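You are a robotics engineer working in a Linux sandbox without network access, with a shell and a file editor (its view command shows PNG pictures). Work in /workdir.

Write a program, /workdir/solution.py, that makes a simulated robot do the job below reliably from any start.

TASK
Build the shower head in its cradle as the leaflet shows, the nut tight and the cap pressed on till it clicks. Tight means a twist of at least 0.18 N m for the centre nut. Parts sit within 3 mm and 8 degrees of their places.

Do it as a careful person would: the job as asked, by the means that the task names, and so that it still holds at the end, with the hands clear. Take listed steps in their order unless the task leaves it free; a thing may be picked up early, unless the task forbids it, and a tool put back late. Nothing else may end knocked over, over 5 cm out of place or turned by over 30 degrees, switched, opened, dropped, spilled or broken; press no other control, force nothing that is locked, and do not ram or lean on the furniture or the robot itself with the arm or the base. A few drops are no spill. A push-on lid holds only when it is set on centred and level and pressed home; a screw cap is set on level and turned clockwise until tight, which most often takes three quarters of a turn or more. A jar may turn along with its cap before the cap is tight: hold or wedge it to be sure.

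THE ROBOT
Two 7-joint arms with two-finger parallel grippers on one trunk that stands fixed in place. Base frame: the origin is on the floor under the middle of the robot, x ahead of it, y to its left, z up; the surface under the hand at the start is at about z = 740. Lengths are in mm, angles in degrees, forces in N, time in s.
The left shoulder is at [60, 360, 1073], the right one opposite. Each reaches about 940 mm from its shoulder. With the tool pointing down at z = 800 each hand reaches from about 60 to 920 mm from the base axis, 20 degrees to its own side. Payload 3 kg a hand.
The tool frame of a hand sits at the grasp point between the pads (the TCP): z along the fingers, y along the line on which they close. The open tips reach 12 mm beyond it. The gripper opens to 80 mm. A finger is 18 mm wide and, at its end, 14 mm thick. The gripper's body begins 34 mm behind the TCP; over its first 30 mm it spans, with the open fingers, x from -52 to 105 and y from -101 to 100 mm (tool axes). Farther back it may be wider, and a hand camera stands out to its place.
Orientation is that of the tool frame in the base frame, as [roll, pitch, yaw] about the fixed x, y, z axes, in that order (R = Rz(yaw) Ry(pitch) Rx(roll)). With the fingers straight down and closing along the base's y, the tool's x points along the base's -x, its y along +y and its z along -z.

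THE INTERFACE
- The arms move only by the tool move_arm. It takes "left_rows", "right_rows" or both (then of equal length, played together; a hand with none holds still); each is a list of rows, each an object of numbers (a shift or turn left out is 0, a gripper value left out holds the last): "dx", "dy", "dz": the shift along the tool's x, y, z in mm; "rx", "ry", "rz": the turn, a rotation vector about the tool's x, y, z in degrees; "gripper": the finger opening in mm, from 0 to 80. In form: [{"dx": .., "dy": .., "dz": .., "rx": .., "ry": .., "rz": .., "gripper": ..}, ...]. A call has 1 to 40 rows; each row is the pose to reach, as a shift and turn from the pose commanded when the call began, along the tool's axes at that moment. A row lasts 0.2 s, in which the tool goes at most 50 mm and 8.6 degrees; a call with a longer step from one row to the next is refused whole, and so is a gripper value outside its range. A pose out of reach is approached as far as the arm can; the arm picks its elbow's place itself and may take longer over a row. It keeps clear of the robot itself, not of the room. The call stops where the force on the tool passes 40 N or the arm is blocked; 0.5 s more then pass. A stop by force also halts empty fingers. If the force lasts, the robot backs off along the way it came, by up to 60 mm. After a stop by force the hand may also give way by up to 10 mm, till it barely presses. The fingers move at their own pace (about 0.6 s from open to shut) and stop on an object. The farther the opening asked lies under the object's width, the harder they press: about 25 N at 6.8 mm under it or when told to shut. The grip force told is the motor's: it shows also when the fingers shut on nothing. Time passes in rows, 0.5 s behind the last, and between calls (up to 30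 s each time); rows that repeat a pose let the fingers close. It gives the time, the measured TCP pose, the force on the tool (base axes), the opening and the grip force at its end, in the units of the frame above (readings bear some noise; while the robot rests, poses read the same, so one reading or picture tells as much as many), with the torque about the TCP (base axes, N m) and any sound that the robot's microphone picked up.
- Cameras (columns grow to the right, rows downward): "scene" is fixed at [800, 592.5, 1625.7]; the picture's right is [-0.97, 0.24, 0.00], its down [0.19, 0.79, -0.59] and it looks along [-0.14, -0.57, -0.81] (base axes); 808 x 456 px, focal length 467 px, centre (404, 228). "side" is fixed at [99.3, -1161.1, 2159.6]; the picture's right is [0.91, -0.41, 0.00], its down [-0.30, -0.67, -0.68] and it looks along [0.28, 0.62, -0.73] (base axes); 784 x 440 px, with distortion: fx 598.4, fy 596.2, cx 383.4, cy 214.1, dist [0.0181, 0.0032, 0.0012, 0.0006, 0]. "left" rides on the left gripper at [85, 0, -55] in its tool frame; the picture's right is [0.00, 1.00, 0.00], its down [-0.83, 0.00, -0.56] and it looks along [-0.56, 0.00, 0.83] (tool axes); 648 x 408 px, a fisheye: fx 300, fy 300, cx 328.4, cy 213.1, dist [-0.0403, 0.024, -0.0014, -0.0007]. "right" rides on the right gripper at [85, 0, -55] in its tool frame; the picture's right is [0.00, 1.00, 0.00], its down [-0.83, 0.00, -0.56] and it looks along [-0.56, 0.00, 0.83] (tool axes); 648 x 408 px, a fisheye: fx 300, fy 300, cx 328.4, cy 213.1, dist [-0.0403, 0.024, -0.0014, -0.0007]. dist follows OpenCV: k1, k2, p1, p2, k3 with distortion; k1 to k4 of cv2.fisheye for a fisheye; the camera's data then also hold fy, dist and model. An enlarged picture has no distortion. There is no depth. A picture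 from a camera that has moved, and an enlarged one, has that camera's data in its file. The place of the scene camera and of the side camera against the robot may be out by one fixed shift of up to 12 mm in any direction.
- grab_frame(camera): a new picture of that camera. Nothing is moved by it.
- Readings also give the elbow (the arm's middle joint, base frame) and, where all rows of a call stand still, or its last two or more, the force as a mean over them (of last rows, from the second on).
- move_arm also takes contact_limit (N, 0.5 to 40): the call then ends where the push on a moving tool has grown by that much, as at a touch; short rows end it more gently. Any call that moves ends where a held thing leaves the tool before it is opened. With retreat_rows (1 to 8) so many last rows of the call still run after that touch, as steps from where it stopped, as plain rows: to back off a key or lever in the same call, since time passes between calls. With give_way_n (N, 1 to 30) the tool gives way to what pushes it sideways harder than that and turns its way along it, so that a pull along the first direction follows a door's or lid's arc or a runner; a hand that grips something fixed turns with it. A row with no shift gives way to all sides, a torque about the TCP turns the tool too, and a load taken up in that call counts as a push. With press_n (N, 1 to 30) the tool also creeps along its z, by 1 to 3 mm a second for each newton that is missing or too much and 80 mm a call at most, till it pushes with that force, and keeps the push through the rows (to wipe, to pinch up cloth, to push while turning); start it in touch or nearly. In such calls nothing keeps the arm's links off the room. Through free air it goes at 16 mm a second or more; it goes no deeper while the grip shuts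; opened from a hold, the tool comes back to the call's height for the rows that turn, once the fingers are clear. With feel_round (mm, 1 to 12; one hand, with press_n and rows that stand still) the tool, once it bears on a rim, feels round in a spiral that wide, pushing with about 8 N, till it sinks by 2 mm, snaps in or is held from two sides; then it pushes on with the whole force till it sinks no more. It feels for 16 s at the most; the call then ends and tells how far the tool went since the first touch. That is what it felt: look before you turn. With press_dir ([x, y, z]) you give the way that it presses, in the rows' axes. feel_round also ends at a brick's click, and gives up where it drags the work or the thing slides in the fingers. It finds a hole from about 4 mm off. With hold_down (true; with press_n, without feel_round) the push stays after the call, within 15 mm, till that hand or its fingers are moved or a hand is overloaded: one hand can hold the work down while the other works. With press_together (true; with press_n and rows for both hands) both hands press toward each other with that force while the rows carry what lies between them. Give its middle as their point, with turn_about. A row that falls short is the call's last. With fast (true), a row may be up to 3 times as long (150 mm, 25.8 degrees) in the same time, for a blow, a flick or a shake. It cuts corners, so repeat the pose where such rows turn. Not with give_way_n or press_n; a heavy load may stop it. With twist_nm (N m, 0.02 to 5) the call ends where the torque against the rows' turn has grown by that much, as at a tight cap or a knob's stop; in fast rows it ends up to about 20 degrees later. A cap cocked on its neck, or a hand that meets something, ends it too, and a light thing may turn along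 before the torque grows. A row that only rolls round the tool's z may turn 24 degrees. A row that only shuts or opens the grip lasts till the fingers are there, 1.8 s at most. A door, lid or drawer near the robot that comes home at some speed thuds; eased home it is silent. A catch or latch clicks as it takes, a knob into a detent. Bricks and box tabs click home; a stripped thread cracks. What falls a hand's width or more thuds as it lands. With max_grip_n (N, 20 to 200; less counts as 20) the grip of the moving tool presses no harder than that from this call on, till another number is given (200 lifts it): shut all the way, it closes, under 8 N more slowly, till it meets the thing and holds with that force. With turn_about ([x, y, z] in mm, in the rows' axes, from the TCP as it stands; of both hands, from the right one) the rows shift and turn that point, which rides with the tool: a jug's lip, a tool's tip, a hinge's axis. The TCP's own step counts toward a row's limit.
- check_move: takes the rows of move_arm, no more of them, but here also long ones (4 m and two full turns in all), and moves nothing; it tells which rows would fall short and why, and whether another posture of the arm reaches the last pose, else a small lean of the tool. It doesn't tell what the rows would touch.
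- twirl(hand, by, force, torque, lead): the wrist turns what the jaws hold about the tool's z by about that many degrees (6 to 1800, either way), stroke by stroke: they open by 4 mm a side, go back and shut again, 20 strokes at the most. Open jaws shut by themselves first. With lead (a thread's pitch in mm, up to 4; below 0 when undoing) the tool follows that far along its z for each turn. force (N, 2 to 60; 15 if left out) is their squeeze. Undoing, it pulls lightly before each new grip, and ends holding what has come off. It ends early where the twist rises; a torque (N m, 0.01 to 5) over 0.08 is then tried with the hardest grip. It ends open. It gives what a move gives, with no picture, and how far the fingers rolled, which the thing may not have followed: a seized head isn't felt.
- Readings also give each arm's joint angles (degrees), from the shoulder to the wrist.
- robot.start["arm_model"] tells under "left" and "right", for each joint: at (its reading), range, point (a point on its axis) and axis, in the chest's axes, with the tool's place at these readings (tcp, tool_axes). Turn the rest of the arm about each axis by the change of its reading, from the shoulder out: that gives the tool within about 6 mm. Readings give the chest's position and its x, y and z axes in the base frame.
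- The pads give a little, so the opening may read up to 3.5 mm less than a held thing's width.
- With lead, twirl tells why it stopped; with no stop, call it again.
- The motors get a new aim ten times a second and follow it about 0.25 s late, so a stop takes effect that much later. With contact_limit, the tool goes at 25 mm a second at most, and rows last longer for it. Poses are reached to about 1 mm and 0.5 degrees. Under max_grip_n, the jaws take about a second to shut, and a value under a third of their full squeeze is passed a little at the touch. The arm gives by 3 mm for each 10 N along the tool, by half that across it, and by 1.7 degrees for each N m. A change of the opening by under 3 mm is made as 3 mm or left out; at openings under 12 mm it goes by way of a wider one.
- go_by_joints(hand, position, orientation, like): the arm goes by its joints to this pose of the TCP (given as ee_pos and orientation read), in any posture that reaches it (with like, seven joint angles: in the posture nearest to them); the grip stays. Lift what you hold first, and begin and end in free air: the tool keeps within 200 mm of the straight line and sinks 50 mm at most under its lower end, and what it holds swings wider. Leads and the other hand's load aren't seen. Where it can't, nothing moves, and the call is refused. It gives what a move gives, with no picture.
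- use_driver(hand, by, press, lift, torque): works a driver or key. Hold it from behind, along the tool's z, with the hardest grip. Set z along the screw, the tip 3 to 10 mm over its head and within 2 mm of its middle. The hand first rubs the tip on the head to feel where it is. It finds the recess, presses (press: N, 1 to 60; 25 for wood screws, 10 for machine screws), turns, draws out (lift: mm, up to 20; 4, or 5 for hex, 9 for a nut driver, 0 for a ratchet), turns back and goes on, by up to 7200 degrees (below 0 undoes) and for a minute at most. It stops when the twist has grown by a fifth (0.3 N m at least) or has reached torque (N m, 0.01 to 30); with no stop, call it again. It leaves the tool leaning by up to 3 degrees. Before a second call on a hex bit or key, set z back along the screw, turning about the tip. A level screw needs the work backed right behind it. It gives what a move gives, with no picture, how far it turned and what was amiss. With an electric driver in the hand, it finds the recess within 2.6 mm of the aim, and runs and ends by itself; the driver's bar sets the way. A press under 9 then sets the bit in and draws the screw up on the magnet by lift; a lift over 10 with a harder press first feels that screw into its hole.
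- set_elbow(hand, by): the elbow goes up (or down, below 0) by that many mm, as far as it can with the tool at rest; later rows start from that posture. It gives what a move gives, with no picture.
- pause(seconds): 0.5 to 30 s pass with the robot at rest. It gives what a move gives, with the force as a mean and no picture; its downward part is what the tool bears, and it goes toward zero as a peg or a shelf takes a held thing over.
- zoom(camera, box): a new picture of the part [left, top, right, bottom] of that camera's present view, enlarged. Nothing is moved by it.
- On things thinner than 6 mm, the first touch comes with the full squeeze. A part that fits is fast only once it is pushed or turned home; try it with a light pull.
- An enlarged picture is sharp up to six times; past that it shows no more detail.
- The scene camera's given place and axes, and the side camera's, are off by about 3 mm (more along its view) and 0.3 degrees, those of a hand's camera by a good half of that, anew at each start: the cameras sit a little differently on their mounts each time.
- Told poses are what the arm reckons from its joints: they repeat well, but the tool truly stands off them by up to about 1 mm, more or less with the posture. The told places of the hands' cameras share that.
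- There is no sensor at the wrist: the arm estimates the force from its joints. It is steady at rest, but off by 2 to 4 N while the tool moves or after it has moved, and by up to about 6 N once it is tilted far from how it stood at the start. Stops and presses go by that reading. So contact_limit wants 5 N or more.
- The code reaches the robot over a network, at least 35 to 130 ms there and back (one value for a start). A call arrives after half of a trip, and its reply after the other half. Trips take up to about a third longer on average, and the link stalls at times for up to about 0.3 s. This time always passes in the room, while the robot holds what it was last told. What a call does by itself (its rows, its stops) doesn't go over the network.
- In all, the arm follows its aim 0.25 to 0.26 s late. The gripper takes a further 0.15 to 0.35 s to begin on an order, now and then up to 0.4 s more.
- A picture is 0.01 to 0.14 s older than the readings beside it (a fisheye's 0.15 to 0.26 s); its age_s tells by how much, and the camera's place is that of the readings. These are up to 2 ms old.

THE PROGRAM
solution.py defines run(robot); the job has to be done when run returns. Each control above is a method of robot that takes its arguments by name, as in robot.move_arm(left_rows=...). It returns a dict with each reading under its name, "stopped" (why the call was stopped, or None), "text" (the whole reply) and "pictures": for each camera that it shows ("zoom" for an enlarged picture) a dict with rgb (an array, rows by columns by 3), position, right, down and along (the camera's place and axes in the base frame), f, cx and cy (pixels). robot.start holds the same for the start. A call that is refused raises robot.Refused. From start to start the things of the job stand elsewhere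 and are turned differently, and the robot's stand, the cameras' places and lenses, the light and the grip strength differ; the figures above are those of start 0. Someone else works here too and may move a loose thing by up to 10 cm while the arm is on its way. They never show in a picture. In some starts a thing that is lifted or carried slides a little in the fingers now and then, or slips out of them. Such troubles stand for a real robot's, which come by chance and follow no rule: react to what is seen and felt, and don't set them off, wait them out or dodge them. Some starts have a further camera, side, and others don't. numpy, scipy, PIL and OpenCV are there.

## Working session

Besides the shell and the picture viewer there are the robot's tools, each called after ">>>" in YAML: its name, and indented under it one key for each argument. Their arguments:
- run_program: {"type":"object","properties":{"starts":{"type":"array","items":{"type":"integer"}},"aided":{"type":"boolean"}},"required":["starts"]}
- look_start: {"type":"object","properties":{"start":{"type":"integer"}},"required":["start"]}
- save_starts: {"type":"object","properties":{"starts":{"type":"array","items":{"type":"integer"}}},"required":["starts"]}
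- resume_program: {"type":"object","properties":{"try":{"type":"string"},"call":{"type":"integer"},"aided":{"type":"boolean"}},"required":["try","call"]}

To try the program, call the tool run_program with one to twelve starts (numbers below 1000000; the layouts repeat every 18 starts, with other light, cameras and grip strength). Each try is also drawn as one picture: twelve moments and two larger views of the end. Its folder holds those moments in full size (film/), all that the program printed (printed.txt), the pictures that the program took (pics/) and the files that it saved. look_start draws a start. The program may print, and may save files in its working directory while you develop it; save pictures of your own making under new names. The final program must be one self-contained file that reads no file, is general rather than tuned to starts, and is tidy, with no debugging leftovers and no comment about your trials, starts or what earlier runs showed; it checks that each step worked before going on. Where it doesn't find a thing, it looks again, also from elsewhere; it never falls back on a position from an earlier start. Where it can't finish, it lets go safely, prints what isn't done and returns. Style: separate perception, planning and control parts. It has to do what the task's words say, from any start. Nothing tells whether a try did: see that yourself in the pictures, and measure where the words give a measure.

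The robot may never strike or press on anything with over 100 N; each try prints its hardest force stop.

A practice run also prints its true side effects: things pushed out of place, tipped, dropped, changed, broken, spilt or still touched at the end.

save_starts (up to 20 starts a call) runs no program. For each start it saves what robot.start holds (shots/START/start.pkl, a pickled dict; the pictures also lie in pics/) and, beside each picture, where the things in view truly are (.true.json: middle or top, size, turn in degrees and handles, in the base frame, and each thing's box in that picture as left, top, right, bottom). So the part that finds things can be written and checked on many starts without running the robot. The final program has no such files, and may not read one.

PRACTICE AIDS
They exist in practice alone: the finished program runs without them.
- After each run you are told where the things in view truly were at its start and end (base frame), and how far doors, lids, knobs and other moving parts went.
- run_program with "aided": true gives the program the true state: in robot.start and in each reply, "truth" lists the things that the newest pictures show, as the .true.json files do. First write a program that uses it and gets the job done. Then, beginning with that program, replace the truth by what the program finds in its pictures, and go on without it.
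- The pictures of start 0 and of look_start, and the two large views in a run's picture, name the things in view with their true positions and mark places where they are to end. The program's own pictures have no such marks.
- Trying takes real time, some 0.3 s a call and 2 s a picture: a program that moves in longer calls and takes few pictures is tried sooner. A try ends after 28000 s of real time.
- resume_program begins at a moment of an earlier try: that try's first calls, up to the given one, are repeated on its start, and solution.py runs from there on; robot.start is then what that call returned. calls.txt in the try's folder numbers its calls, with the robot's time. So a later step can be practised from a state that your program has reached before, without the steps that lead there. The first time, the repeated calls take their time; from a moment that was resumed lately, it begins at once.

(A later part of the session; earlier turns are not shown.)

```bash
cd /workdir; ls; ls dev dev/src runs | head -120; wc -l dev/src/*.py
```

```text
dev
log.txt
pics
runs
shots
solution.py
start0
view
dev:
build.sh
cal2.pkl
cal_cam.pkl
cal_tool.pkl
col.pkl
colstat.py
e1.py
e2.py
e3.py
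e4.py
e5.py
ehead.py
geo.py
h2.py
hooks.py
hough.py
lg.sh
lib0.py
meas.py
meas2.py
meas3.py
mkworlds.py
mont.py
nut.py
old
ortho.py
search.py
search2.py
src
stat.py
sub.py
tdet.py
tfit.py
tplan.py
trake.py
wl.py
worlds.pkl
wview.py

dev/src:
10_base.py
20_models.py
30_fit.py
35_calib.py
40_detect.py
50_plan.py
55_grasp.py
60_control.py
70_job.py

runs:
002_start0
003_start0
004_start0
005_start0
005_start1
005_start10
005_start11
005_start2
005_start3
005_start4
005_start5
005_start6
005_start7
005_start8
005_start9
006_start12
006_start13
006_start14
006_start15
006_start16
006_start17
007_start0
008_start0
009_start0
010_start0
011_start0
012_start0
013_start0
014_start0
015_start0
017_start0
017_start2
017_start5
018_start5
019_start1
019_start10
019_start12
019_start15
019_start3
019_start4
019_start6
019_start9
020_start1
020_start10
020_start12
020_start15
  105 dev/src/10_base.py
  194 dev/src/20_models.py
  190 dev/src/30_fit.py
   23 dev/src/35_calib.py
  210 dev/src/40_detect.py
   65 dev/src/50_plan.py
  408 dev/src/55_grasp.py
  176 dev/src/60_control.py
  475 dev/src/70_job.py
 1846 total
```

```bash
cd /workdir; cat dev/src/10_base.py dev/src/20_models.py
```

```text
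"""Assemble a shower head in its cradle with a two-armed robot.

Sections: geometry, part models, perception, planning, control, the job.
Lengths are in mm, angles in degrees, forces in N.  A pose is a 4 x 4 matrix;
the frame of a part lies in the middle of its underside, z along its axis.
"""
import contextlib
import functools
import itertools
import math
from dataclasses import dataclass, field

import cv2
import numpy as np
from scipy import ndimage
from scipy.optimize import least_squares
from scipy.spatial.transform import Rotation


# ------------------------------------------------------------------ geometry

UP = np.array([0.0, 0.0, 1.0])
AREA_CORNER, AREA_SIZE = np.array([220, -720]), np.array([940, 1440])    # what the maps cover


def pose(position=(0, 0, 0), rotation=None):
    matrix = np.eye(4)
    matrix[:3, 3] = position
    if rotation is not None:
        matrix[:3, :3] = rotation
    return matrix


def turn(vector):
    """Rotation matrix of a rotation vector."""
    return Rotation.from_rotvec(np.array(vector, float), degrees=True).as_matrix()


def turn_vector(rotation):
    return Rotation.from_matrix(rotation).as_rotvec(degrees=True)


def inverse(frame):
    return pose(-frame[:3, :3].T @ frame[:3, 3], frame[:3, :3].T)


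def apply(frame, points):
    return np.asarray(points, float) @ frame[:3, :3].T + frame[:3, 3]


def apply_each(frames, points):
    frames = np.reshape(frames, (-1, 4, 4))
    return points @ frames[:, :3, :3].transpose(0, 2, 1) + frames[:, None, :3, 3]


def shifted(frame, shift):
    return pose(shift) @ frame


def raised(frame, height):
    return shifted(frame, UP * height)


def upright(position, yaw=0.0):
    return pose(position, turn(UP * yaw))


def turned(frame, angle):
    """A pose turned about its own z."""
    return frame @ upright((0, 0, 0), angle)


def wrap(angle, period=360.0):
    return (angle + period / 2) % period - period / 2


def unit(vectors):
    return vectors / np.linalg.norm(vectors, axis=-1, keepdims=True)


def heading(vectors):
    return np.degrees(np.arctan2(vectors[..., 1], vectors[..., 0]))


def direction(angle):
    return np.array([math.cos(math.radians(angle)), math.sin(math.radians(angle)), 0.0])


def yaw_of(frame):
    return heading(frame[:3, 0])


def tilt_of(frame):
    return math.degrees(math.acos(np.clip(frame[2, 2], -1, 1)))


def apart(a, b):
    """Horizontal distance between the origins of two poses."""
    return float(np.linalg.norm(a[:2, 3] - b[:2, 3]))


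def pointing(yaw, lean=0.0):
    """Tool rotation with the fingers down, the hand camera facing `yaw`,
    and the fingers swung toward `yaw` by `lean`."""
    return turn(UP * yaw) @ turn([0, -lean, 0]) @ np.diag([-1.0, 1.0, -1.0])


# --------------------------------------------------------------- part models

POD_CIRCLE = 46.0       # radius on which the six sockets and holes lie
FLOOR, LEDGE, RIM, SHOULDER, POST_TOP = 49.0, 61.0, 75.0, 94.8, 106.0   # heights in the housing
CARRIER_PLATE = 3.8     # thickness of the carrier under its sockets
TABLE_GUESS = 740.0     # until the cameras have measured it
REST_HEIGHT = 10        # the wooden rests
LEAFLET_SLOPE, LEAFLET_HEIGHT = 2.0, 275.0


@dataclass(eq=False)
class Model:
    """A part as a body of revolution; all figures are (radius, height)."""
    name: str
    tint: str
    profile: list                               # outline of the solid
    edges: list                                 # circles that show as edges
    walls: list = field(default_factory=list)   # (radius, low, high) silhouettes
    sixfold: list = field(default_factory=list)  # circles round each socket or hole
    sockets: tuple = None                       # six raised rings
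    grip: tuple = None                          # gripped wall's radius, finger tips' height
    grip_low: float = 1.2                       # lowest height that leaning tips may have
    by_wall: bool = False                       # a ring that is pinched by its wall
    hull: list = None                           # outline round blades that one sees through

    CELL = 0.2

    def __post_init__(self):
        corners = np.array(self.profile, float)
        self.radius, self.height = corners.max(axis=0)
        self.bore = corners[:, 0].min()
        self.large = self.radius > 50
        self._core = cv2.erode(self._section(self.profile), np.ones((5, 5), np.uint8)).astype(bool)
        solid = self._section(self.hull or self.profile)
        self._tops = np.where(solid.any(axis=0),
                              (len(solid) - 1 - solid[::-1].argmax(axis=0)) * self.CELL, -np.inf)

    def _section(self, corners):
        cells = np.round(np.array(corners) / self.CELL).astype(np.int32)
        return cv2.fillPoly(np.zeros(cells.max(axis=0)[::-1] + 3, np.uint8), [cells], 1)

    @property
    def width(self):
        """What lies between the fingers."""
        return self.radius - self.bore if self.by_wall else 2 * self.grip[0]

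    def encloses(self, points):
        """Which points of the part's frame lie well inside it."""
        column = (np.hypot(points[..., 0], points[..., 1]) / self.CELL).astype(int)
        row = np.floor(points[..., 2] / self.CELL).astype(int)
        rows, columns = self._core.shape
        return (row >= 0) & self._core[np.clip(row, 0, rows - 1), np.minimum(column, columns - 1)]

    def top(self, radius):
        """Height of the upper surface at these radii; minus infinity beside the part."""
        return self._tops[np.minimum((radius / self.CELL).astype(int), len(self._tops) - 1)]

    def outline(self, eye):
        """Points and tangents of the edges, for an eye given in the part's frame."""
        circles = [(np.zeros(3), *edge) for edge in self.edges]
        circles += [(POD_CIRCLE * direction(angle), *edge)
                    for edge in self.sixfold for angle in range(0, 360, 60)]
        points, tangents = [], []
        for centre, radius, height in circles:
            count = int(np.clip(2.5 * radius, 20, 110)) if centre.any() else int(np.clip(4 * radius, 40, 110))
            angles = np.arange(count) * (2 * np.pi / count)
            out = np.stack([np.cos(angles), np.sin(angles), 0 * angles], axis=1)
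            points.append(centre + radius * out + height * UP)
            tangents.append(np.cross(UP, out))
        distance = np.hypot(eye[0], eye[1])
        for radius, low, high in self.walls:
            if distance > 2 * radius:
                heights = np.arange(low + 0.7, high - 0.5, max(0.8, (high - low) / 24))
                for side in (-1, 1):
                    angle = heading(eye) + side * math.degrees(math.acos(radius / distance))
                    points.append(radius * direction(angle) + np.outer(heights, UP))
                    tangents.append(np.tile(UP, (len(heights), 1)))
        return np.concatenate(points), np.concatenate(tangents)


def ring(inner, outer, height):
    return [(inner, 0), (outer, 0), (outer, height), (inner, height)]


def pod(name, tint):
    return Model(name, tint, [(0, 0), (14, 0), (14, 10), (11.8, 10), (11.8, 18), (10, 20), (0, 20)],
                 edges=[(13.9, 0.4), (13.9, 10), (11.7, 18), (9.9, 20)],
                 walls=[(13.9, 0, 10), (11.7, 11, 18)], grip=(11.8, 11.5), grip_low=11.0)


HOUSING = Model(
    "housing", "pale",
    [(0, 0), (82, 0), (82, 5), (66, 5), (66, 45), (78, 45), (78, RIM), (74.4, RIM), (74.4, LEDGE),
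     (65.9, LEDGE), (65.9, FLOOR), (6, FLOOR), (6, SHOULDER), (4.8, SHOULDER), (4.8, 103.5),
     (4, POST_TOP), (0, POST_TOP)],
    edges=[(77.95, RIM - 0.35), (74.4, RIM), (65.9, LEDGE), (4, POST_TOP)],
    walls=[(6, FLOOR + 4, SHOULDER - 1)])
STRAINER = Model("strainer", "pale", ring(6.5, 17, 9),
                 edges=[(6.5, 9), (17, 8.55), (17, 0.3), (6.5, 0)], grip=(17, 2.5))
LIMITER = Model("flow limiter", "green", ring(6.5, 12.5, 8.5),
                edges=[(6.5, 8.5), (12.5, 8.1), (12.5, 0.3), (6.5, 0)],
                walls=[(12.5, 0, 8)], grip=(12.5, 2.0))
SEAL = Model("seal", "dark", ring(66.4, 73.1, 5.6),
             edges=[(66.4, 5.6), (73.1, 5.1), (66.4, 0.2), (73.1, 0.4)], grip=(69.75, 1.6), by_wall=True)
CARRIER = Model(
    "pod carrier", "pale",
    [(6.7, 0), (73.5, 0), (73.5, CARRIER_PLATE), (12, CARRIER_PLATE), (12, 14), (11, 15), (6.7, 15)],
    edges=[(73.5, 3.1), (73.5, 0.3), (6.7, 15), (12, 13.9)],
    sixfold=[(4.9, 3.7), (14.6, 7.9), (16.5, 7.4)], sockets=(16.5, 8.0), grip=(12, 9.0), grip_low=5.0)
RAIN_POD, MIST_POD = pod("rain pod", "blue"), pod("mist pod", "orange")
TURBINE = Model("turbine", "red", [(12.5, 0), (24, 0), (24, 1.2), (16.5, 1.2), (16.5, 9.3), (12.5, 9.3)],
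                edges=[(12.5, 9.3), (16.5, 8.9), (24, 0.4), (12.5, 0)], grip=(24, 2.5),
                hull=ring(12.5, 24, 9.3))
FACE = Model(
    "spray face", "pale",
    [(74.5, 0), (78, 0), (78, 10), (19, 10), (19, 18.5), (18, 19.7), (6.7, 19.7), (6.7, 7), (74.5, 7)],
    edges=[(78, 8.8), (77.3, 10), (6.7, 19.7), (19, 18.5), (18, 19.7)],
    sixfold=[(12.6, 10)], grip=(19, 11.5), grip_low=11.2)
NUT = Model("centre nut", "brass", ring(5.4, 15, 12), edges=[(5.4, 12), (15, 11.5), (15, 0.4)], grip=(15, 2.0))
CAP = Model("trim cap", "dark", [(15.3, 0), (19, 0), (19, 14), (16.9, 16), (0, 16), (0, 13), (15.3, 13)],
            edges=[(19, 14), (16.9, 16), (18.7, 0.3)], walls=[(18.7, 0, 10)], grip=(19, 4.0))


@dataclass(eq=False)
class Step:
    """One step of the leaflet."""
    model: Model
    seat: float             # height of the part's place
    guide: float            # height from which it has to be centred
    drop: float = 0.0       # how far over its place the fingers may let it go
    proud: float = 0.0      # how far over its place it rests until it is screwed or pressed on
    socket: float = None    # bearing of its socket on the carrier

    @property
    def poise(self):
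        """The height from which the part is lowered."""
        return max(POST_TOP + 7, self.guide + 13)


CARRIER_SEAT = LEDGE + SEAL.height
DECK = CARRIER_SEAT + CARRIER_PLATE
STEPS = [
    Step(STRAINER, FLOOR, SHOULDER, drop=16),
    Step(LIMITER, FLOOR + STRAINER.height, SHOULDER, drop=9),
    Step(SEAL, LEDGE, RIM, drop=14),
    Step(CARRIER, CARRIER_SEAT, SHOULDER, drop=5),
    *[Step(RAIN_POD, DECK, DECK + 4.2, drop=1.5, socket=angle) for angle in (60, 180, 300)],
    *[Step(MIST_POD, DECK, DECK + 4.2, drop=1.5, socket=angle) for angle in (0, 120, 240)],
    Step(TURBINE, DECK, CARRIER_SEAT + CARRIER.height, drop=10),
    Step(FACE, RIM, SHOULDER - 7, drop=6),
    Step(NUT, SHOULDER, POST_TOP, proud=9.2),
    Step(CAP, SHOULDER, SHOULDER + NUT.height, proud=2),
]
THREAD_PITCH = 1.5


@dataclass(eq=False)
class Thing:
    model: Model
    pose: np.ndarray

    @property
    def middle(self):
        return apply(self.pose, UP * self.model.height / 2)

    def encloses(self, points):
        return self.model.encloses(apply(inverse(self.pose), points))

    def top(self, places):
        """Height of the upper surface over horizontal places."""
        offsets = places - self.middle[:2]
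        slope = offsets @ self.pose[:2, 2] / self.pose[2, 2]
        heights = self.model.top(np.linalg.norm(offsets, axis=-1))
        if self.model.sockets:
            radius, height = self.model.sockets
            for angle in range(0, 360, 60):
                centre = apply(self.pose, POD_CIRCLE * direction(angle))[:2]
                heights[np.linalg.norm(places - centre, axis=-1) < radius] = height
        return self.pose[2, 3] - slope + heights


@dataclass
class Gripper:
    """Fingers and palm at a tool pose, as far as they hide things from the camera."""
    pose: np.ndarray
    opening: float

    def encloses(self, points):
        x, y, z = np.moveaxis(apply(inverse(self.pose), points), -1, 0)
        out = np.abs(y) - self.opening / 2
        finger = (np.abs(x) < 11) & (z < 13) & (out > -1.2) & (out < np.clip(10 - z, 15.5, 29))
        return finger | ((np.abs(x) < 33) & (z < -33))
```

```bash
cd /workdir; cat dev/src/70_job.py | head -420
```

```text
# ------------------------------------------------------------------- the job

class Lookout:
    """Takes the pictures from which the world is known."""
    VIEWPOINTS = [(520, 420, -18), (690, 420, -18), (780, 400, 0),      # x, y to the hand's side, lean
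                  (780, 130, 0), (690, 130, -18), (520, 130, -18)]
    SHIFTS = [(0, 0), (-45, 70), (25, -70)]

    def __init__(self, hands):
        self.hands, self.rounds = hands, 0

    def _top_view(self, table, viewpoints):
        """Each round looks from somewhat elsewhere."""
        ahead, aside = self.SHIFTS[self.rounds % len(self.SHIFTS)]
        self.rounds += 1
        views = []
        for hand in self.hands:
            hand.park(table)
        for hand in self.hands:
            for x, y, lean in viewpoints:
                hand.move(pose([x + ahead, hand.arm.side * y + aside, table + 300], pointing(0, lean)), opening=80)
                views.append(hand.look())
            hand.park(table)
        return TopView(views, table)

    def find_world(self):
        """Finds the housing and calibrates both cameras on it."""
        for viewpoints in (self.VIEWPOINTS[4:5], self.VIEWPOINTS, self.VIEWPOINTS):
            housing = self._top_view(TABLE_GUESS, viewpoints).find_housing()
            if housing:
                break
        else:
            raise Trouble("the housing is nowhere to be seen")
        places = [self._calibrate(hand, housing)[:3, 3] for hand in self.hands]
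        for hand, place in zip(self.hands, places):
            hand.offset = np.mean(places, axis=0) - place
        self.rounds = 0
        return World(Thing(HOUSING, pose(np.mean(places, axis=0))))

    @staticmethod
    def _calibrate(hand, housing):
        centre = apply(housing.pose, RIM * UP)
        sightings = []
        for roll, lean, distance in ((80, 0, 260), (100, 0, 190), (0, 0, 190),
                                     (-45, 20, 205), (-45, -22, 175), (-100, 0, 190)):
            tool = hand.viewpoint(centre, hand.arm.neutral_yaw(centre) + hand.arm.side * roll, lean, distance)
            if hand.arm.reaches(tool):
                hand.move(tool, rest=2)
                fit = hand.locate(housing, [(5, 5, 5, 0.3, 0.3, 0), (9, 9, 9, 0.3, 0.3, 0)])
                if fit.support > 0.6:
                    sightings.append((hand.pose, inverse(hand.pose @ hand.mount) @ fit.pose))
        hand.park(housing.pose[2, 3])
        if len(sightings) < 3:
            raise Trouble(f"the {hand.name} camera doesn't show the housing clearly")
        hand.mount, place = calibrate(hand.mount, sightings)
        return place

    def survey(self, world):
        world.update(self._top_view(world.table, self.VIEWPOINTS))


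class Fitter:
    """Builds the shower head step by step."""
    ATTEMPTS = 6
    HOVER, HOVER_LARGE = 60, 95
    HOLDING_FORCE = 18
    NUDGES = [(0, 0), (0.7, 0), (-0.8, 0), (0, 0.8), (0, -0.8), (1.5, 0), (-1.5, 0)]

    def __init__(self, robot):
        self.hands = [Hand(robot, name) for name in ("left", "right")]
        self.arms = [hand.arm for hand in self.hands]
        self.hand = self.hands[0]
        self.lookout = Lookout(self.hands)
        self.world = None
        self.source = None      # where the held part was taken from
        self.steps_done = 0

    def build(self):
        self.world = self.lookout.find_world()
        self.lookout.survey(self.world)
        for step in STEPS:
            self.bring_in(step)
            if step.model is NUT:
                self.persist(self.run_nut_down, self.tighten_nut, self.turn_back)
            elif step.model is CAP:
                self.persist(self.press_cap)
            self.steps_done += 1

    def persist(self, *actions):
        """Does these actions, each with a fresh start after a trouble."""
        for action in actions:
            for attempts_left in (2, 1, 0):
                try:
                    action()
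                    break
                except Trouble as trouble:
                    if not attempts_left:
                        raise
                    print(f"Trying again: {trouble}.")
                    self.clear_hands()

    def use(self, arm):
        """Makes this arm's hand the working one and gets the other out of its way."""
        if self.hand.arm is not arm:
            self.hand.park(self.world.table)
            self.hand = self.other_hand
        return self.hand

    @property
    def other_hand(self):
        return next(hand for hand in self.hands if hand is not self.hand)

    # getting a part into its place

    def bring_in(self, step):
        world = self.world
        for _ in range(self.ATTEMPTS):
            try:
                self.gather()
                self.take(self.choose(step), fitting(step, world))
                self.insert(step)
            except DeadEnd:
                raise
            except Trouble as trouble:
                print(f"Trying again: {trouble}.")
                self.let_go()
            part = self.inspect(step)
            if part and self.is_seated(part, step):
                world.add_fitted(part, step)
                return
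            self.lookout.survey(world)
            if part:
                print(f"Trying again: the {step.model.name} lies in the housing, but not in its place.")
                world.loose.append(part)
        raise DeadEnd(f"the {step.model.name} could not be put in")

    def gather(self):
        """As long as the seal is loose, it draws out the parts that lie where no grasp gets at them."""
        for _ in range(5):
            move = plan_gathering(self.arms, self.world)
            if move is None:
                return
            grasp, purpose, part = move
            grasp = self.take(grasp, purpose)
            if part:
                self.rake(part, grasp)
            self.put_aside()
            self.lookout.survey(self.world)

    def rake(self, part, grasp):
        """Lowers the held seal round a part and draws it along the table."""
        world, hand, rake = self.world, self.hand, grasp.plan
        ring = rake.tool @ inverse(grasp.local)
        hand.travel(raised(rake.tool, POST_TOP), world.terrain())
        self.check_load()
        fit = hand.locate(part, [(2, 2, 0.7, 0.2, 0.2, 0)], [*world.things(), hand.held])
        if fit.support > 0.55:
            ring = shifted(ring, (fit.pose - part.pose)[:3, 3] * [1, 1, 0])
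        start = ring @ inverse(hand.load.pose)
        hand.move(raised(start, 90), rest=2)
        if hand.feel(start, step=5) and hand.pose[2, 3] > start[2, 3] + 4:
            raise Trouble(f"the seal met something on its way round the {part.model.name}")
        hand.feel(shifted(start, rake.way), step=4)
        part.pose = shifted(part.pose, rake.way - 10 * unit(rake.way))
        above = raised(shifted(hand.pose, -5 * unit(rake.way)), 25)
        hand.move(raised(above, -24), above, step=5, rest=0)

    def choose(self, step):
        """A grasp for the step's part; what hides it or is in the way is put aside first."""
        world, moved, looks = self.world, [], 0
        while looks < 4 and len(moved) < 5:
            parts = [thing for thing in world.loose if thing.model is step.model]
            parts = list(filter(world.is_in_housing, parts)) or parts
            purpose = fitting(step, world)
            grasps = [plan_grasp(self.arms, part, world, purpose) for part in parts if not world.covering(part)]
            if any(grasps):
                return min(filter(None, grasps), key=lambda grasp: grasp.cost)
            grasp = plan_clearing(self.arms, parts, world, moved) if parts or looks else None
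            if grasp:
                moved.append(grasp.part.model)
                self.take(grasp)
                self.put_aside()
            else:
                looks += 1
            self.lookout.survey(world)
        raise DeadEnd(f"the {step.model.name} is nowhere to be {'reached' if parts else 'seen'}")

    def take(self, grasp, purpose=None):
        """Picks a part up, after a close look from above; gives the grasp that was used."""
        world, part, model = self.world, grasp.part, grasp.part.model
        spreads = ([(3, 3, 3, 2, 2, 3), (7, 7, 5, 4, 4, 5)] if model.large else
                   [(2, 2, 0.7, 0.2, 0.2, 0), (6, 6, 0.7, 0.2, 0.2, 0)])
        for _ in range(3):
            hand = self.use(grasp.arm)
            hand.travel(raised(grasp.tool, self.HOVER_LARGE if model.large else self.HOVER),
                        world.terrain(), grasp.opening)
            fit = hand.locate(part, spreads, world.things())
            if fit.support < 0.55:
                raise Trouble(f"the {model.name} isn't where it was seen")
            part.pose = fit.pose
            if world.terrain(without=[part]).clearance(apply(grasp.tool, hand_points(model.width, grasp.opening))):
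                break
            grasp = plan_grasp(self.arms, part, world, purpose)
            if grasp is None:
                raise Trouble(f"the fingers have no room round the {model.name}")
        else:
            raise Trouble(f"there is no clear way to the {model.name}")
        hand.move(raised(grasp.tool, 28), step=20)
        if hand.feel(raised(grasp.tool, 25), grasp.tool, step=4) and hand.pose[2, 3] > grasp.tool[2, 3] + 2:
            raise Trouble(f"the fingers met something over the {model.name}")
        load = Thing(model, inverse(hand.pose) @ part.pose)
        hand.shut()
        if not -3.6 < hand.opening - model.width < 1.5:
            raise Trouble(f"the fingers didn't close on the {model.name}")
        hand.load, self.source = load, part.pose
        world.loose.remove(part)
        hand.move(raised(hand.pose, 15), step=5, rest=0)
        return grasp

    def check_load(self):
        if not self.measure_load():
            raise Trouble(f"the {self.hand.load.model.name} sits askew in the fingers")

    def measure_load(self):
        """Looks how the part sits in the fingers; tells whether it was found there."""
        hand, model = self.hand, self.hand.load.model
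        across, axis = hand.pose[:3, 1], hand.held.pose[:3, 2]
        ahead = np.cross(across, axis) / np.linalg.norm(np.cross(across, axis))
        axes = np.column_stack([ahead, np.cross(axis, ahead), axis])
        spin = bool(model.sixfold)
        spreads = ([(3, 1, 2.5, 2, 1.5, 0), (8, 2, 8, 6, 5, 0)] if model.by_wall else
                   [(1.2, 1, 0.7, 0.5, 1, 2 * spin), (3, 1, 3, 1.5, 8, 5 * spin)])
        fit = hand.locate(hand.held, spreads, self.world.things(), axes)
        if fit.support > 0.55:
            hand.load.pose = inverse(hand.pose) @ fit.pose
        return fit.support > 0.55

    def sighted_seat(self, step):
        """The seat as this hand sees it now, by the part of the assembly that shows it best."""
        world, hand = self.world, self.hand
        base = world.part(NUT) or world.part(FACE) or world.part(CARRIER) or world.housing
        seat = world.seat(step)
        if step.model.sixfold:      # the held disc hides the rest
            return seat
        fit = hand.locate(base, [(1, 1, 0.6, 0.1, 0.1, 1.5 * bool(base.model.sixfold))], [*world.things(), hand.held])
        if fit.support < 0.6 or fit.count < 50:
            return seat
        return upright(fit.pose[:3, 3], yaw_of(fit.pose)) @ inverse(base.pose) @ seat

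    def insert(self, step):
        """Lowers the held part into its place, trying a little to each side where it catches."""
        world, hand = self.world, self.hand
        terrain = world.terrain()
        release = plan_release(hand.arm, hand.load, world.seat(step), terrain, step.drop + 2)
        if release is None:
            raise Trouble(f"there is no room for the fingers to put the {step.model.name} in")
        poise = raised(turned(world.seat(step), release.yaw), step.poise - step.seat)
        hand.travel(poise @ inverse(hand.load.pose), terrain)
        for nudge in self.NUDGES:
            self.check_load()
            yaws = [release.yaw] if step.model.sixfold else release.yaw + np.array([0, -2, 2, -4, 4])
            release = plan_release(hand.arm, hand.load, world.seat(step), terrain, step.drop + 2, yaws=yaws)
            if release is None:
                raise Trouble(f"the {step.model.name} has slid too far in the fingers")
            facing = upright((0, 0, 0), hand.arm.yaw(hand.pose))
            seat = shifted(turned(self.sighted_seat(step), release.yaw), apply(facing, (*nudge, 0)))
            if self.lower_onto(seat, step, max(release.drop + 0.3, step.proud)):
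                break
            hand.move(raised(hand.pose, step.poise + world.table - hand.held.pose[2, 3]), step=8, rest=2)
        else:
            raise Trouble(f"the {step.model.name} catches on its way in")
        if step.model is NUT:
            hand.screw(hand.held.middle, hand.arm.roll(hand.pose) + Arm.STROKE, THREAD_PITCH)
        hand.open(step.model.width + SLACK)
        hand.move(raised(hand.pose, 25), step=8, rest=0)

    def lower_onto(self, seat, step, height):
        """Centres the held part just over its guide and lowers it; tells whether it got down to the height."""
        hand = self.hand
        over_guide = raised(seat, step.guide + 1.8 - step.seat)
        hand.move(raised(seat, step.poise - 1 - step.seat) @ inverse(hand.load.pose), rest=0)
        touched = hand.lower(raised(over_guide, 4), 0.6, step=5)
        for _ in range(4):
            touched = touched or hand.lower(over_guide, 0.6)
            if touched or apart(hand.held.pose, seat) < 0.35:
                break
        if not touched:
            hand.lower(raised(seat, height - 2 * bool(step.proud)), 0.3, step=3)
        return hand.held.pose[2, 3] < seat[2, 3] + height + 1.6

    def put_aside(self):
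        world, hand = self.world, self.hand
        spot = plan_parking(hand.arm, hand.load, hand.pose[:3, 3], world)
        if spot is None:
            spot = self.source
        hand.travel(raised(spot, 30) @ inverse(hand.load.pose), world.terrain())
        self.measure_load()
        hand.move(raised(spot, 20) @ inverse(hand.load.pose))
        hand.feel(raised(spot, 0.3) @ inverse(hand.load.pose))
        world.loose.append(hand.held)
        hand.open(hand.load.model.width + SLACK)
        hand.move(raised(hand.pose, 30), step=10, rest=0)

    def let_go(self):
        """Sets down what is held and lifts the hand clear."""
        hand = self.hand
        with contextlib.suppress(Trouble):
            if hand.load:
                self.put_aside()
        with contextlib.suppress(Trouble):
            if hand.load or hand.opening > 3 and hand.squeeze > 8:
                hand.open(min(hand.opening + 8, 80))
        with contextlib.suppress(Trouble):
            hand.move(raised(hand.pose, max(0, self.world.table + 160 - hand.pose[2, 3])), step=15, rest=0)

    def look_down(self):
        """A close picture of the whole housing."""
        hand, centre = self.hand, apply(self.world.housing.pose, RIM * UP)
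        yaw = hand.arm.neutral_yaw(centre) + np.clip(hand.arm.roll(hand.pose), -110, 110)
        hand.travel(hand.viewpoint(centre, yaw, 0, 190), self.world.terrain(), 80)
        return hand.zoom(centre, 92)

    def inspect(self, step):
        """Looks into the housing; gives the step's part if it is there."""
        world, hand = self.world, self.hand
        part = Thing(step.model, raised(world.seat(step), step.proud))
        view = self.look_down()
        for base in (world.housing, world.part(FACE) or world.part(CARRIER)):
            if base:
                spreads = [(1, 1, 0.5, 0.1, 0.1, 1.5 * bool(base.model.sixfold))]
                fit = hand.locate(base, spreads, [*world.things(), part], view=view)
                if fit.support > 0.6 and fit.count > 50:
                    if base is world.housing:
                        world.move_housing(fit.pose[:3, 3])
                    else:
                        base.pose = upright([*fit.pose[:2, 3], base.pose[2, 3]], yaw_of(fit.pose))
        part.pose = raised(world.seat(step), step.proud)
        spin = bool(step.model.sixfold)
        fit = hand.locate(part, [(0.7, 0.7, 1.5, 1, 1, 2 * spin), (3, 3, 6, 6, 6, 6 * spin)], world.things(),
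                          view=view if step.model.large else None)
        return Thing(step.model, fit.pose) if fit.support > 0.6 else None

    def is_seated(self, part, step):
        seat, model = self.world.seat(step), step.model
        rise = part.pose[2, 3] - seat[2, 3]
        return (apart(part.pose, seat) < 2.2 and -2.5 < rise < step.proud + (2 if model.large else 2.9)
                and tilt_of(part.pose) < (1.5 if model.large else 5)
                and (not model.sixfold or abs(wrap(yaw_of(part.pose) - yaw_of(seat), 60)) < 5))

    # the nut and the cap

    def nut_gap(self):
        """Looks how far the nut still is from its seat."""
        nut = self.world.part(NUT)
        fit = self.hand.locate(nut, [(0.6, 0.6, 1.2, 0.3, 0.3, 0), (1, 1, 3, 0.3, 0.3, 0)], self.world.things())
        if fit.support < 0.6:
            raise Trouble("the nut doesn't show on its thread")
        nut.pose = pose(fit.pose[:3, 3])
        return nut.pose[2, 3] - self.world.table - SHOULDER

    def surround(self, part, yaw):
        """Brings the open fingers round a part of the assembly."""
        hand, opening = self.hand, part.model.width + SLACK
        grip = pose(part.pose[:3, 3]) @ grip_pose(part.model, yaw, 0)
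        if apart(hand.pose, grip) < 5 and abs(hand.pose[2, 3] - grip[2, 3]) < 5:
            hand.move(grip, rest=2)
            return
        hand.travel(raised(grip, 25), self.world.terrain(), opening)
        if hand.feel(grip, step=4) and hand.pose[2, 3] > grip[2, 3] + 2:
            raise Trouble(f"the fingers met something over the {part.model.name}")

    def run_nut_down(self):
        """Long strokes while the nut runs freely."""
        hand, nut = self.hand, self.world.part(NUT)
        for _ in range(12):
            self.surround(nut, hand.arm.neutral_yaw(nut.middle) + Arm.STROKE)
            angle = min(2 * Arm.STROKE, (self.nut_gap() - 1.4) * 360 / THREAD_PITCH)
            if angle < 60:
                return
            hand.shut()
            hand.screw(nut.middle, angle, THREAD_PITCH)
            hand.open(NUT.width + SLACK)
            nut.pose = raised(nut.pose, -angle * THREAD_PITCH / 360)
        raise Trouble("the nut doesn't run down its thread")

    def tighten_nut(self):
        """Short strokes, with the other hand holding the work, until the fingers slip over the nut's corners."""
        world, hand, holder = self.world, self.hand, self.other_hand
        nut, holding = world.part(NUT), plan_holding(holder.arm, world)
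        if holding is None:
            raise Trouble("the housing can't be held against the nut")
        start = holding.yaw + 180 * holder.arm.side + 24
        self.surround(nut, start)
        gap = self.nut_gap()
        holder.move(*holding.approach, opening=0)
        holder.move(holding.tool, step=10, rest=2)
        if not holder.bear_down(self.HOLDING_FORCE):
            raise Trouble("the other hand doesn't hold the housing")
        slips = 0
        for stroke in range(1, 25):
            slips = slips + 1 if self.short_stroke(nut) else 0
            if slips == 3:
                break
            nut.pose[2, 3] = world.table + SHOULDER + max(gap - stroke * 48 * THREAD_PITCH / 360, 0)
            self.surround(nut, start)
        holder.move(raised(holder.pose, 12), step=6, rest=0)
        holder.move(*holding.approach[::-1])
        holder.park(world.table)
        hand.move(raised(hand.pose, 25), step=8, rest=2)
        if slips < 3 or self.nut_gap() > 1.5:
            raise Trouble("the nut doesn't come tight")

    def short_stroke(self, nut):
        """Turns the nut by 48 degrees; tells whether its corners pushed the fingers apart instead."""
        hand, openings = self.hand, []
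        hand.shut()
        for _ in range(6):
            hand.screw(nut.middle, 8)
```

```bash
cd /workdir; sed -n 420,500p dev/src/70_job.py; cat dev/src/60_control.py
```

```text
            hand.screw(nut.middle, 8)
            openings.append(hand.opening)
        hand.open(NUT.width + SLACK)
        return np.ptp(openings) > 0.35

    def turn_back(self):
        """Turns the head back in its cradle, by the face's hub, where it has turned along with the nut."""
        world, hand = self.world, self.hand
        face = world.part(FACE)
        for _ in range(4):
            view = self.look_down()
            fits = [hand.locate(Thing(FACE, turned(face.pose, angle)), [(1, 1, 0.5, 0.1, 0.1, 5)],
                                [world.part(NUT)], view=view) for angle in (0, -15, -30, -45)]
            angle = wrap(yaw_of(face.pose) - yaw_of(max(fits, key=lambda fit: fit.support).pose) - 20, 60) + 20
            if abs(angle) < 2.5:
                return
            between_pods = yaw_of(face.pose) - angle
            neutral = hand.arm.neutral_yaw(face.middle)
            self.surround(face, neutral + wrap(between_pods - neutral, 60))
            hand.shut()
            hand.screw(face.middle, -angle)
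            hand.open(FACE.width + SLACK)
            hand.move(raised(hand.pose, 25), step=8, rest=0)
        print("The head stays turned in its cradle.")

    def press_cap(self):
        world, hand = self.world, self.hand
        cap = world.part(CAP)
        rotation = pointing(hand.arm.neutral_yaw(cap.middle) + np.clip(hand.arm.roll(hand.pose), -110, 110))
        for force in (32, 38):
            top = pose(apply(cap.pose, (CAP.height + 12) * UP), rotation)
            hand.travel(raised(top, 12), world.terrain(), 0)
            hand.feel(raised(top, -18), step=2, force=force)
            clicked = "snap" in hand.reply["text"] or "click" in hand.reply["text"]
            hand.move(raised(top, 25), step=10, rest=0)
            if clicked:
                return
        raise Trouble("the cap didn't click")

    def clear_hands(self):
        if self.world:
            self.let_go()
        for hand in (self.hand, self.other_hand):
            with contextlib.suppress(Trouble):
                hand.park(self.world.table if self.world else TABLE_GUESS)


def run(robot):
    fitter = Fitter(robot)
    try:
        fitter.build()
        print("The shower head is built.")
    except Trouble as trouble:
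        undone = ", ".join(step.model.name for step in STEPS[fitter.steps_done:])
        print(f"Stopped: {trouble}. Not done: {undone}.")
    fitter.clear_hands()


# ------------------------------------------------------------------- control

class Trouble(Exception):
    """Something went otherwise than planned."""


class DeadEnd(Trouble):
    """A trouble that another attempt won't mend."""


class Hand:
    """One arm with its gripper and camera."""
    ROW_SHIFT, ROW_TURN, MAX_ROWS = 40.0, 8.0, 36
    TOUCH, GRIP = 7.0, 30.0

    def __init__(self, robot, name):
        self.robot, self.name = robot, name
        self.offset = np.zeros(3)   # makes the readings of both arms agree
        self.load = None            # the held part, with its pose in the tool's frame
        self._read(robot.start)
        self.lens = robot.start["pictures"][name]
        self.mount = inverse(self.pose) @ camera_frame(self.lens)
        shoulder = np.add(robot.start["chest position"], robot.start["arm_model"][name]["point"][0])
        self.arm = Arm(shoulder)

    def _read(self, reply):
        self.reply = reply
        self.opening = float(reply[f"{self.name}_gripper_width"])
        self.squeeze = float(reply[f"{self.name}_grasp_force"])
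        self.force = np.array(reply[f"{self.name}_wrist_force"], float)
        self.torque = np.array(reply[f"{self.name}_wrist_torque"], float)

    @property
    def pose(self):
        angles = self.reply[f"{self.name}_orientation"]
        return pose(self.reply[f"{self.name}_ee_pos"] + self.offset,
                    Rotation.from_euler("xyz", angles, degrees=True).as_matrix())

    @property
    def held(self):
        return Thing(self.load.model, self.pose @ self.load.pose)

    # pictures

    def viewpoint(self, point, yaw, lean, distance):
        """The tool pose from which the camera looks straight at a point."""
        rotation = pointing(yaw, lean)
        return pose(point - rotation @ apply(self.mount, distance * UP), rotation)

    def look(self):
        picture = self.robot.grab_frame(camera=self.name)["pictures"][self.name]
        return View(picture, self.pose @ self.mount)

    def zoom(self, point, radius):
        """A picture of what lies within `radius` of a point, enlarged as far as that allows."""
        whole = View(self.lens, self.pose @ self.mount)
        distance = np.linalg.norm(point - whole.eye)
        if radius > 0.6 * distance:
            return self.look()
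        ray = (point - whole.eye) / distance
        across = np.cross(whole.frame[:3, 1], ray)
        sides = np.array([across, np.cross(ray, across)])
        sides *= radius / np.linalg.norm(sides, axis=1, keepdims=True)
        pixels = whole.project(point + np.vstack([sides, -sides]))
        middle = np.clip((pixels.min(axis=0) + pixels.max(axis=0)) / 2, 30, whole.size - 30)
        half = np.maximum(np.ptp(pixels, axis=0) / 2, 40)
        box = np.concatenate([np.maximum(middle - half, 0), np.minimum(middle + half, whole.size)])
        reply = self.robot.zoom(camera=self.name, box=[int(round(edge)) for edge in box])
        return View(reply["pictures"]["zoom"], whole.frame)

    def locate(self, thing, spreads, others=(), axes=np.eye(3), view=None):
        """Fits a thing in a picture of this hand, minding what hides it."""
        if view is None:
            middle = apply(thing.pose, RIM * UP) if thing.model is HOUSING else thing.middle
            view = self.zoom(middle, 1.1 * thing.model.radius + 3 + 1.5 * max(spreads[-1][:3]))
        near = [other for other in others if other is not thing
                and apart(other.pose, thing.pose) < other.model.radius + thing.model.radius + 110]
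        return best_fit(view, thing, spreads, [Gripper(self.pose, self.opening), *near], axes)

    # motion

    def follow(self, poses, opening=None, **options):
        """Plays the poses in one call; gives the reason if it was stopped."""
        rows = []
        for target in poses:
            step = inverse(self.pose) @ target
            values = np.concatenate([step[:3, 3], turn_vector(step[:3, :3])])
            row = dict(zip(("dx", "dy", "dz", "rx", "ry", "rz"), np.round(values, 3).tolist()))
            rows.append(row if opening is None else {**row, "gripper": float(opening)})
        try:
            self._read(self.robot.move_arm(**{f"{self.name}_rows": rows}, **options))
        except self.robot.Refused as refusal:
            raise Trouble(f"a move was refused: {refusal}") from refusal
        stopped = self.reply["stopped"]
        if self.load and (self.opening < self.load.model.width / 2 or "left the tool" in str(stopped)):
            name, self.load = self.load.model.name, None
            raise Trouble(f"the {name} slipped out of the {self.name} hand")
        return stopped

    def _go(self, targets, step, rest, opening=None, **options):
        path = [self.pose]
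        for target in targets:
            path += self.arm.line(path[-1], target, step, self.ROW_TURN)
        path = path[1:] + [path[-1]] * rest
        while path:
            count = 1
            while (count < min(len(path), self.MAX_ROWS)
                   and np.linalg.norm(turn_vector(self.pose[:3, :3].T @ path[count][:3, :3])) < 160):
                count += 1
            stopped = self.follow(path[:count], opening, **options)
            if stopped:
                return stopped
            path = path[count:]
        return None

    def move(self, *targets, opening=None, step=ROW_SHIFT, rest=1):
        """Goes straight through the targets, which lie in free air."""
        stopped = self._go(targets, step, rest, opening)
        if stopped:
            raise Trouble(f"the {self.name} hand was stopped: {stopped}")

    def feel(self, *targets, step=3.0, force=TOUCH):
        """Goes slowly through the targets until it touches something; tells whether it did."""
        return bool(self._go(targets, step, 1, contact_limit=force))

    def lower(self, goal, gain, step=4.0):
        """Lowers the held part to a pose; tells whether it touched something.

        The joints' play changes with each move, so only the share `gain` of the
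        sideways miss is made up for.
        """
        held = self.held.pose
        miss = (held - goal)[:3, 3] * [1, 1, 0]
        skew = turn_vector(held[:3, :3] @ goal[:3, :3].T)
        aim = pose(goal[:3, 3] + (1 - gain) * miss, turn((1 - gain) * skew) @ goal[:3, :3])
        return self.feel(aim @ inverse(self.load.pose), step=step)

    def travel(self, goal, terrain, opening=None):
        """Goes over whatever is in the way; a held part is carried low and slowly."""
        points = hand_points(0, max(self.opening, opening or 0))
        if self.load:
            points = np.vstack([points, underside(self.load)])
        route = plan_route(self.arm, self.pose, goal, terrain, points, 35 if self.load else 60)
        self.move(*route, opening=opening, step=22 if self.load else self.ROW_SHIFT, rest=2)
        if np.linalg.norm((goal - self.pose)[:3, 3]) > 6:
            raise Trouble(f"the {self.name} hand fell short of its goal")

    def screw(self, centre, angle, pitch=0.0):
        """Turns clockwise round a vertical axis, sinking as a thread does."""
        angles = np.linspace(0, angle, math.ceil(abs(angle) / 7.5) + 1)[1:]
        self.move(*[upright(centre - pitch * share / 360 * UP, -share) @ pose(-centre) @ self.pose
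                    for share in angles])

    def bear_down(self, force):
        """Presses on what lies just below, and keeps pressing; tells whether it does."""
        idle = self.force[2]
        self.feel(raised(self.pose, -12), step=0.8)
        stopped = self.follow([self.pose] * 10, press_n=force, hold_down=True,
                              press_dir=np.round(self.pose[:3, :3].T @ -UP, 3).tolist())
        return not stopped and self.force[2] - idle > 0.6 * force

    def shut(self):
        self.follow([self.pose] * 2, 0, max_grip_n=self.GRIP)
        self.follow([self.pose])

    def open(self, opening):
        self.load = None
        self.follow([self.pose] * 3, opening)

    def park(self, table):
        goal = pose([400, 400 * self.arm.side, table + 280], pointing(0))
        if np.abs(goal - self.pose).max() > 3:
            above = raised(self.pose, max(0, table + 200 - self.pose[2, 3]))
            self.move(above, above, goal, rest=0)
```

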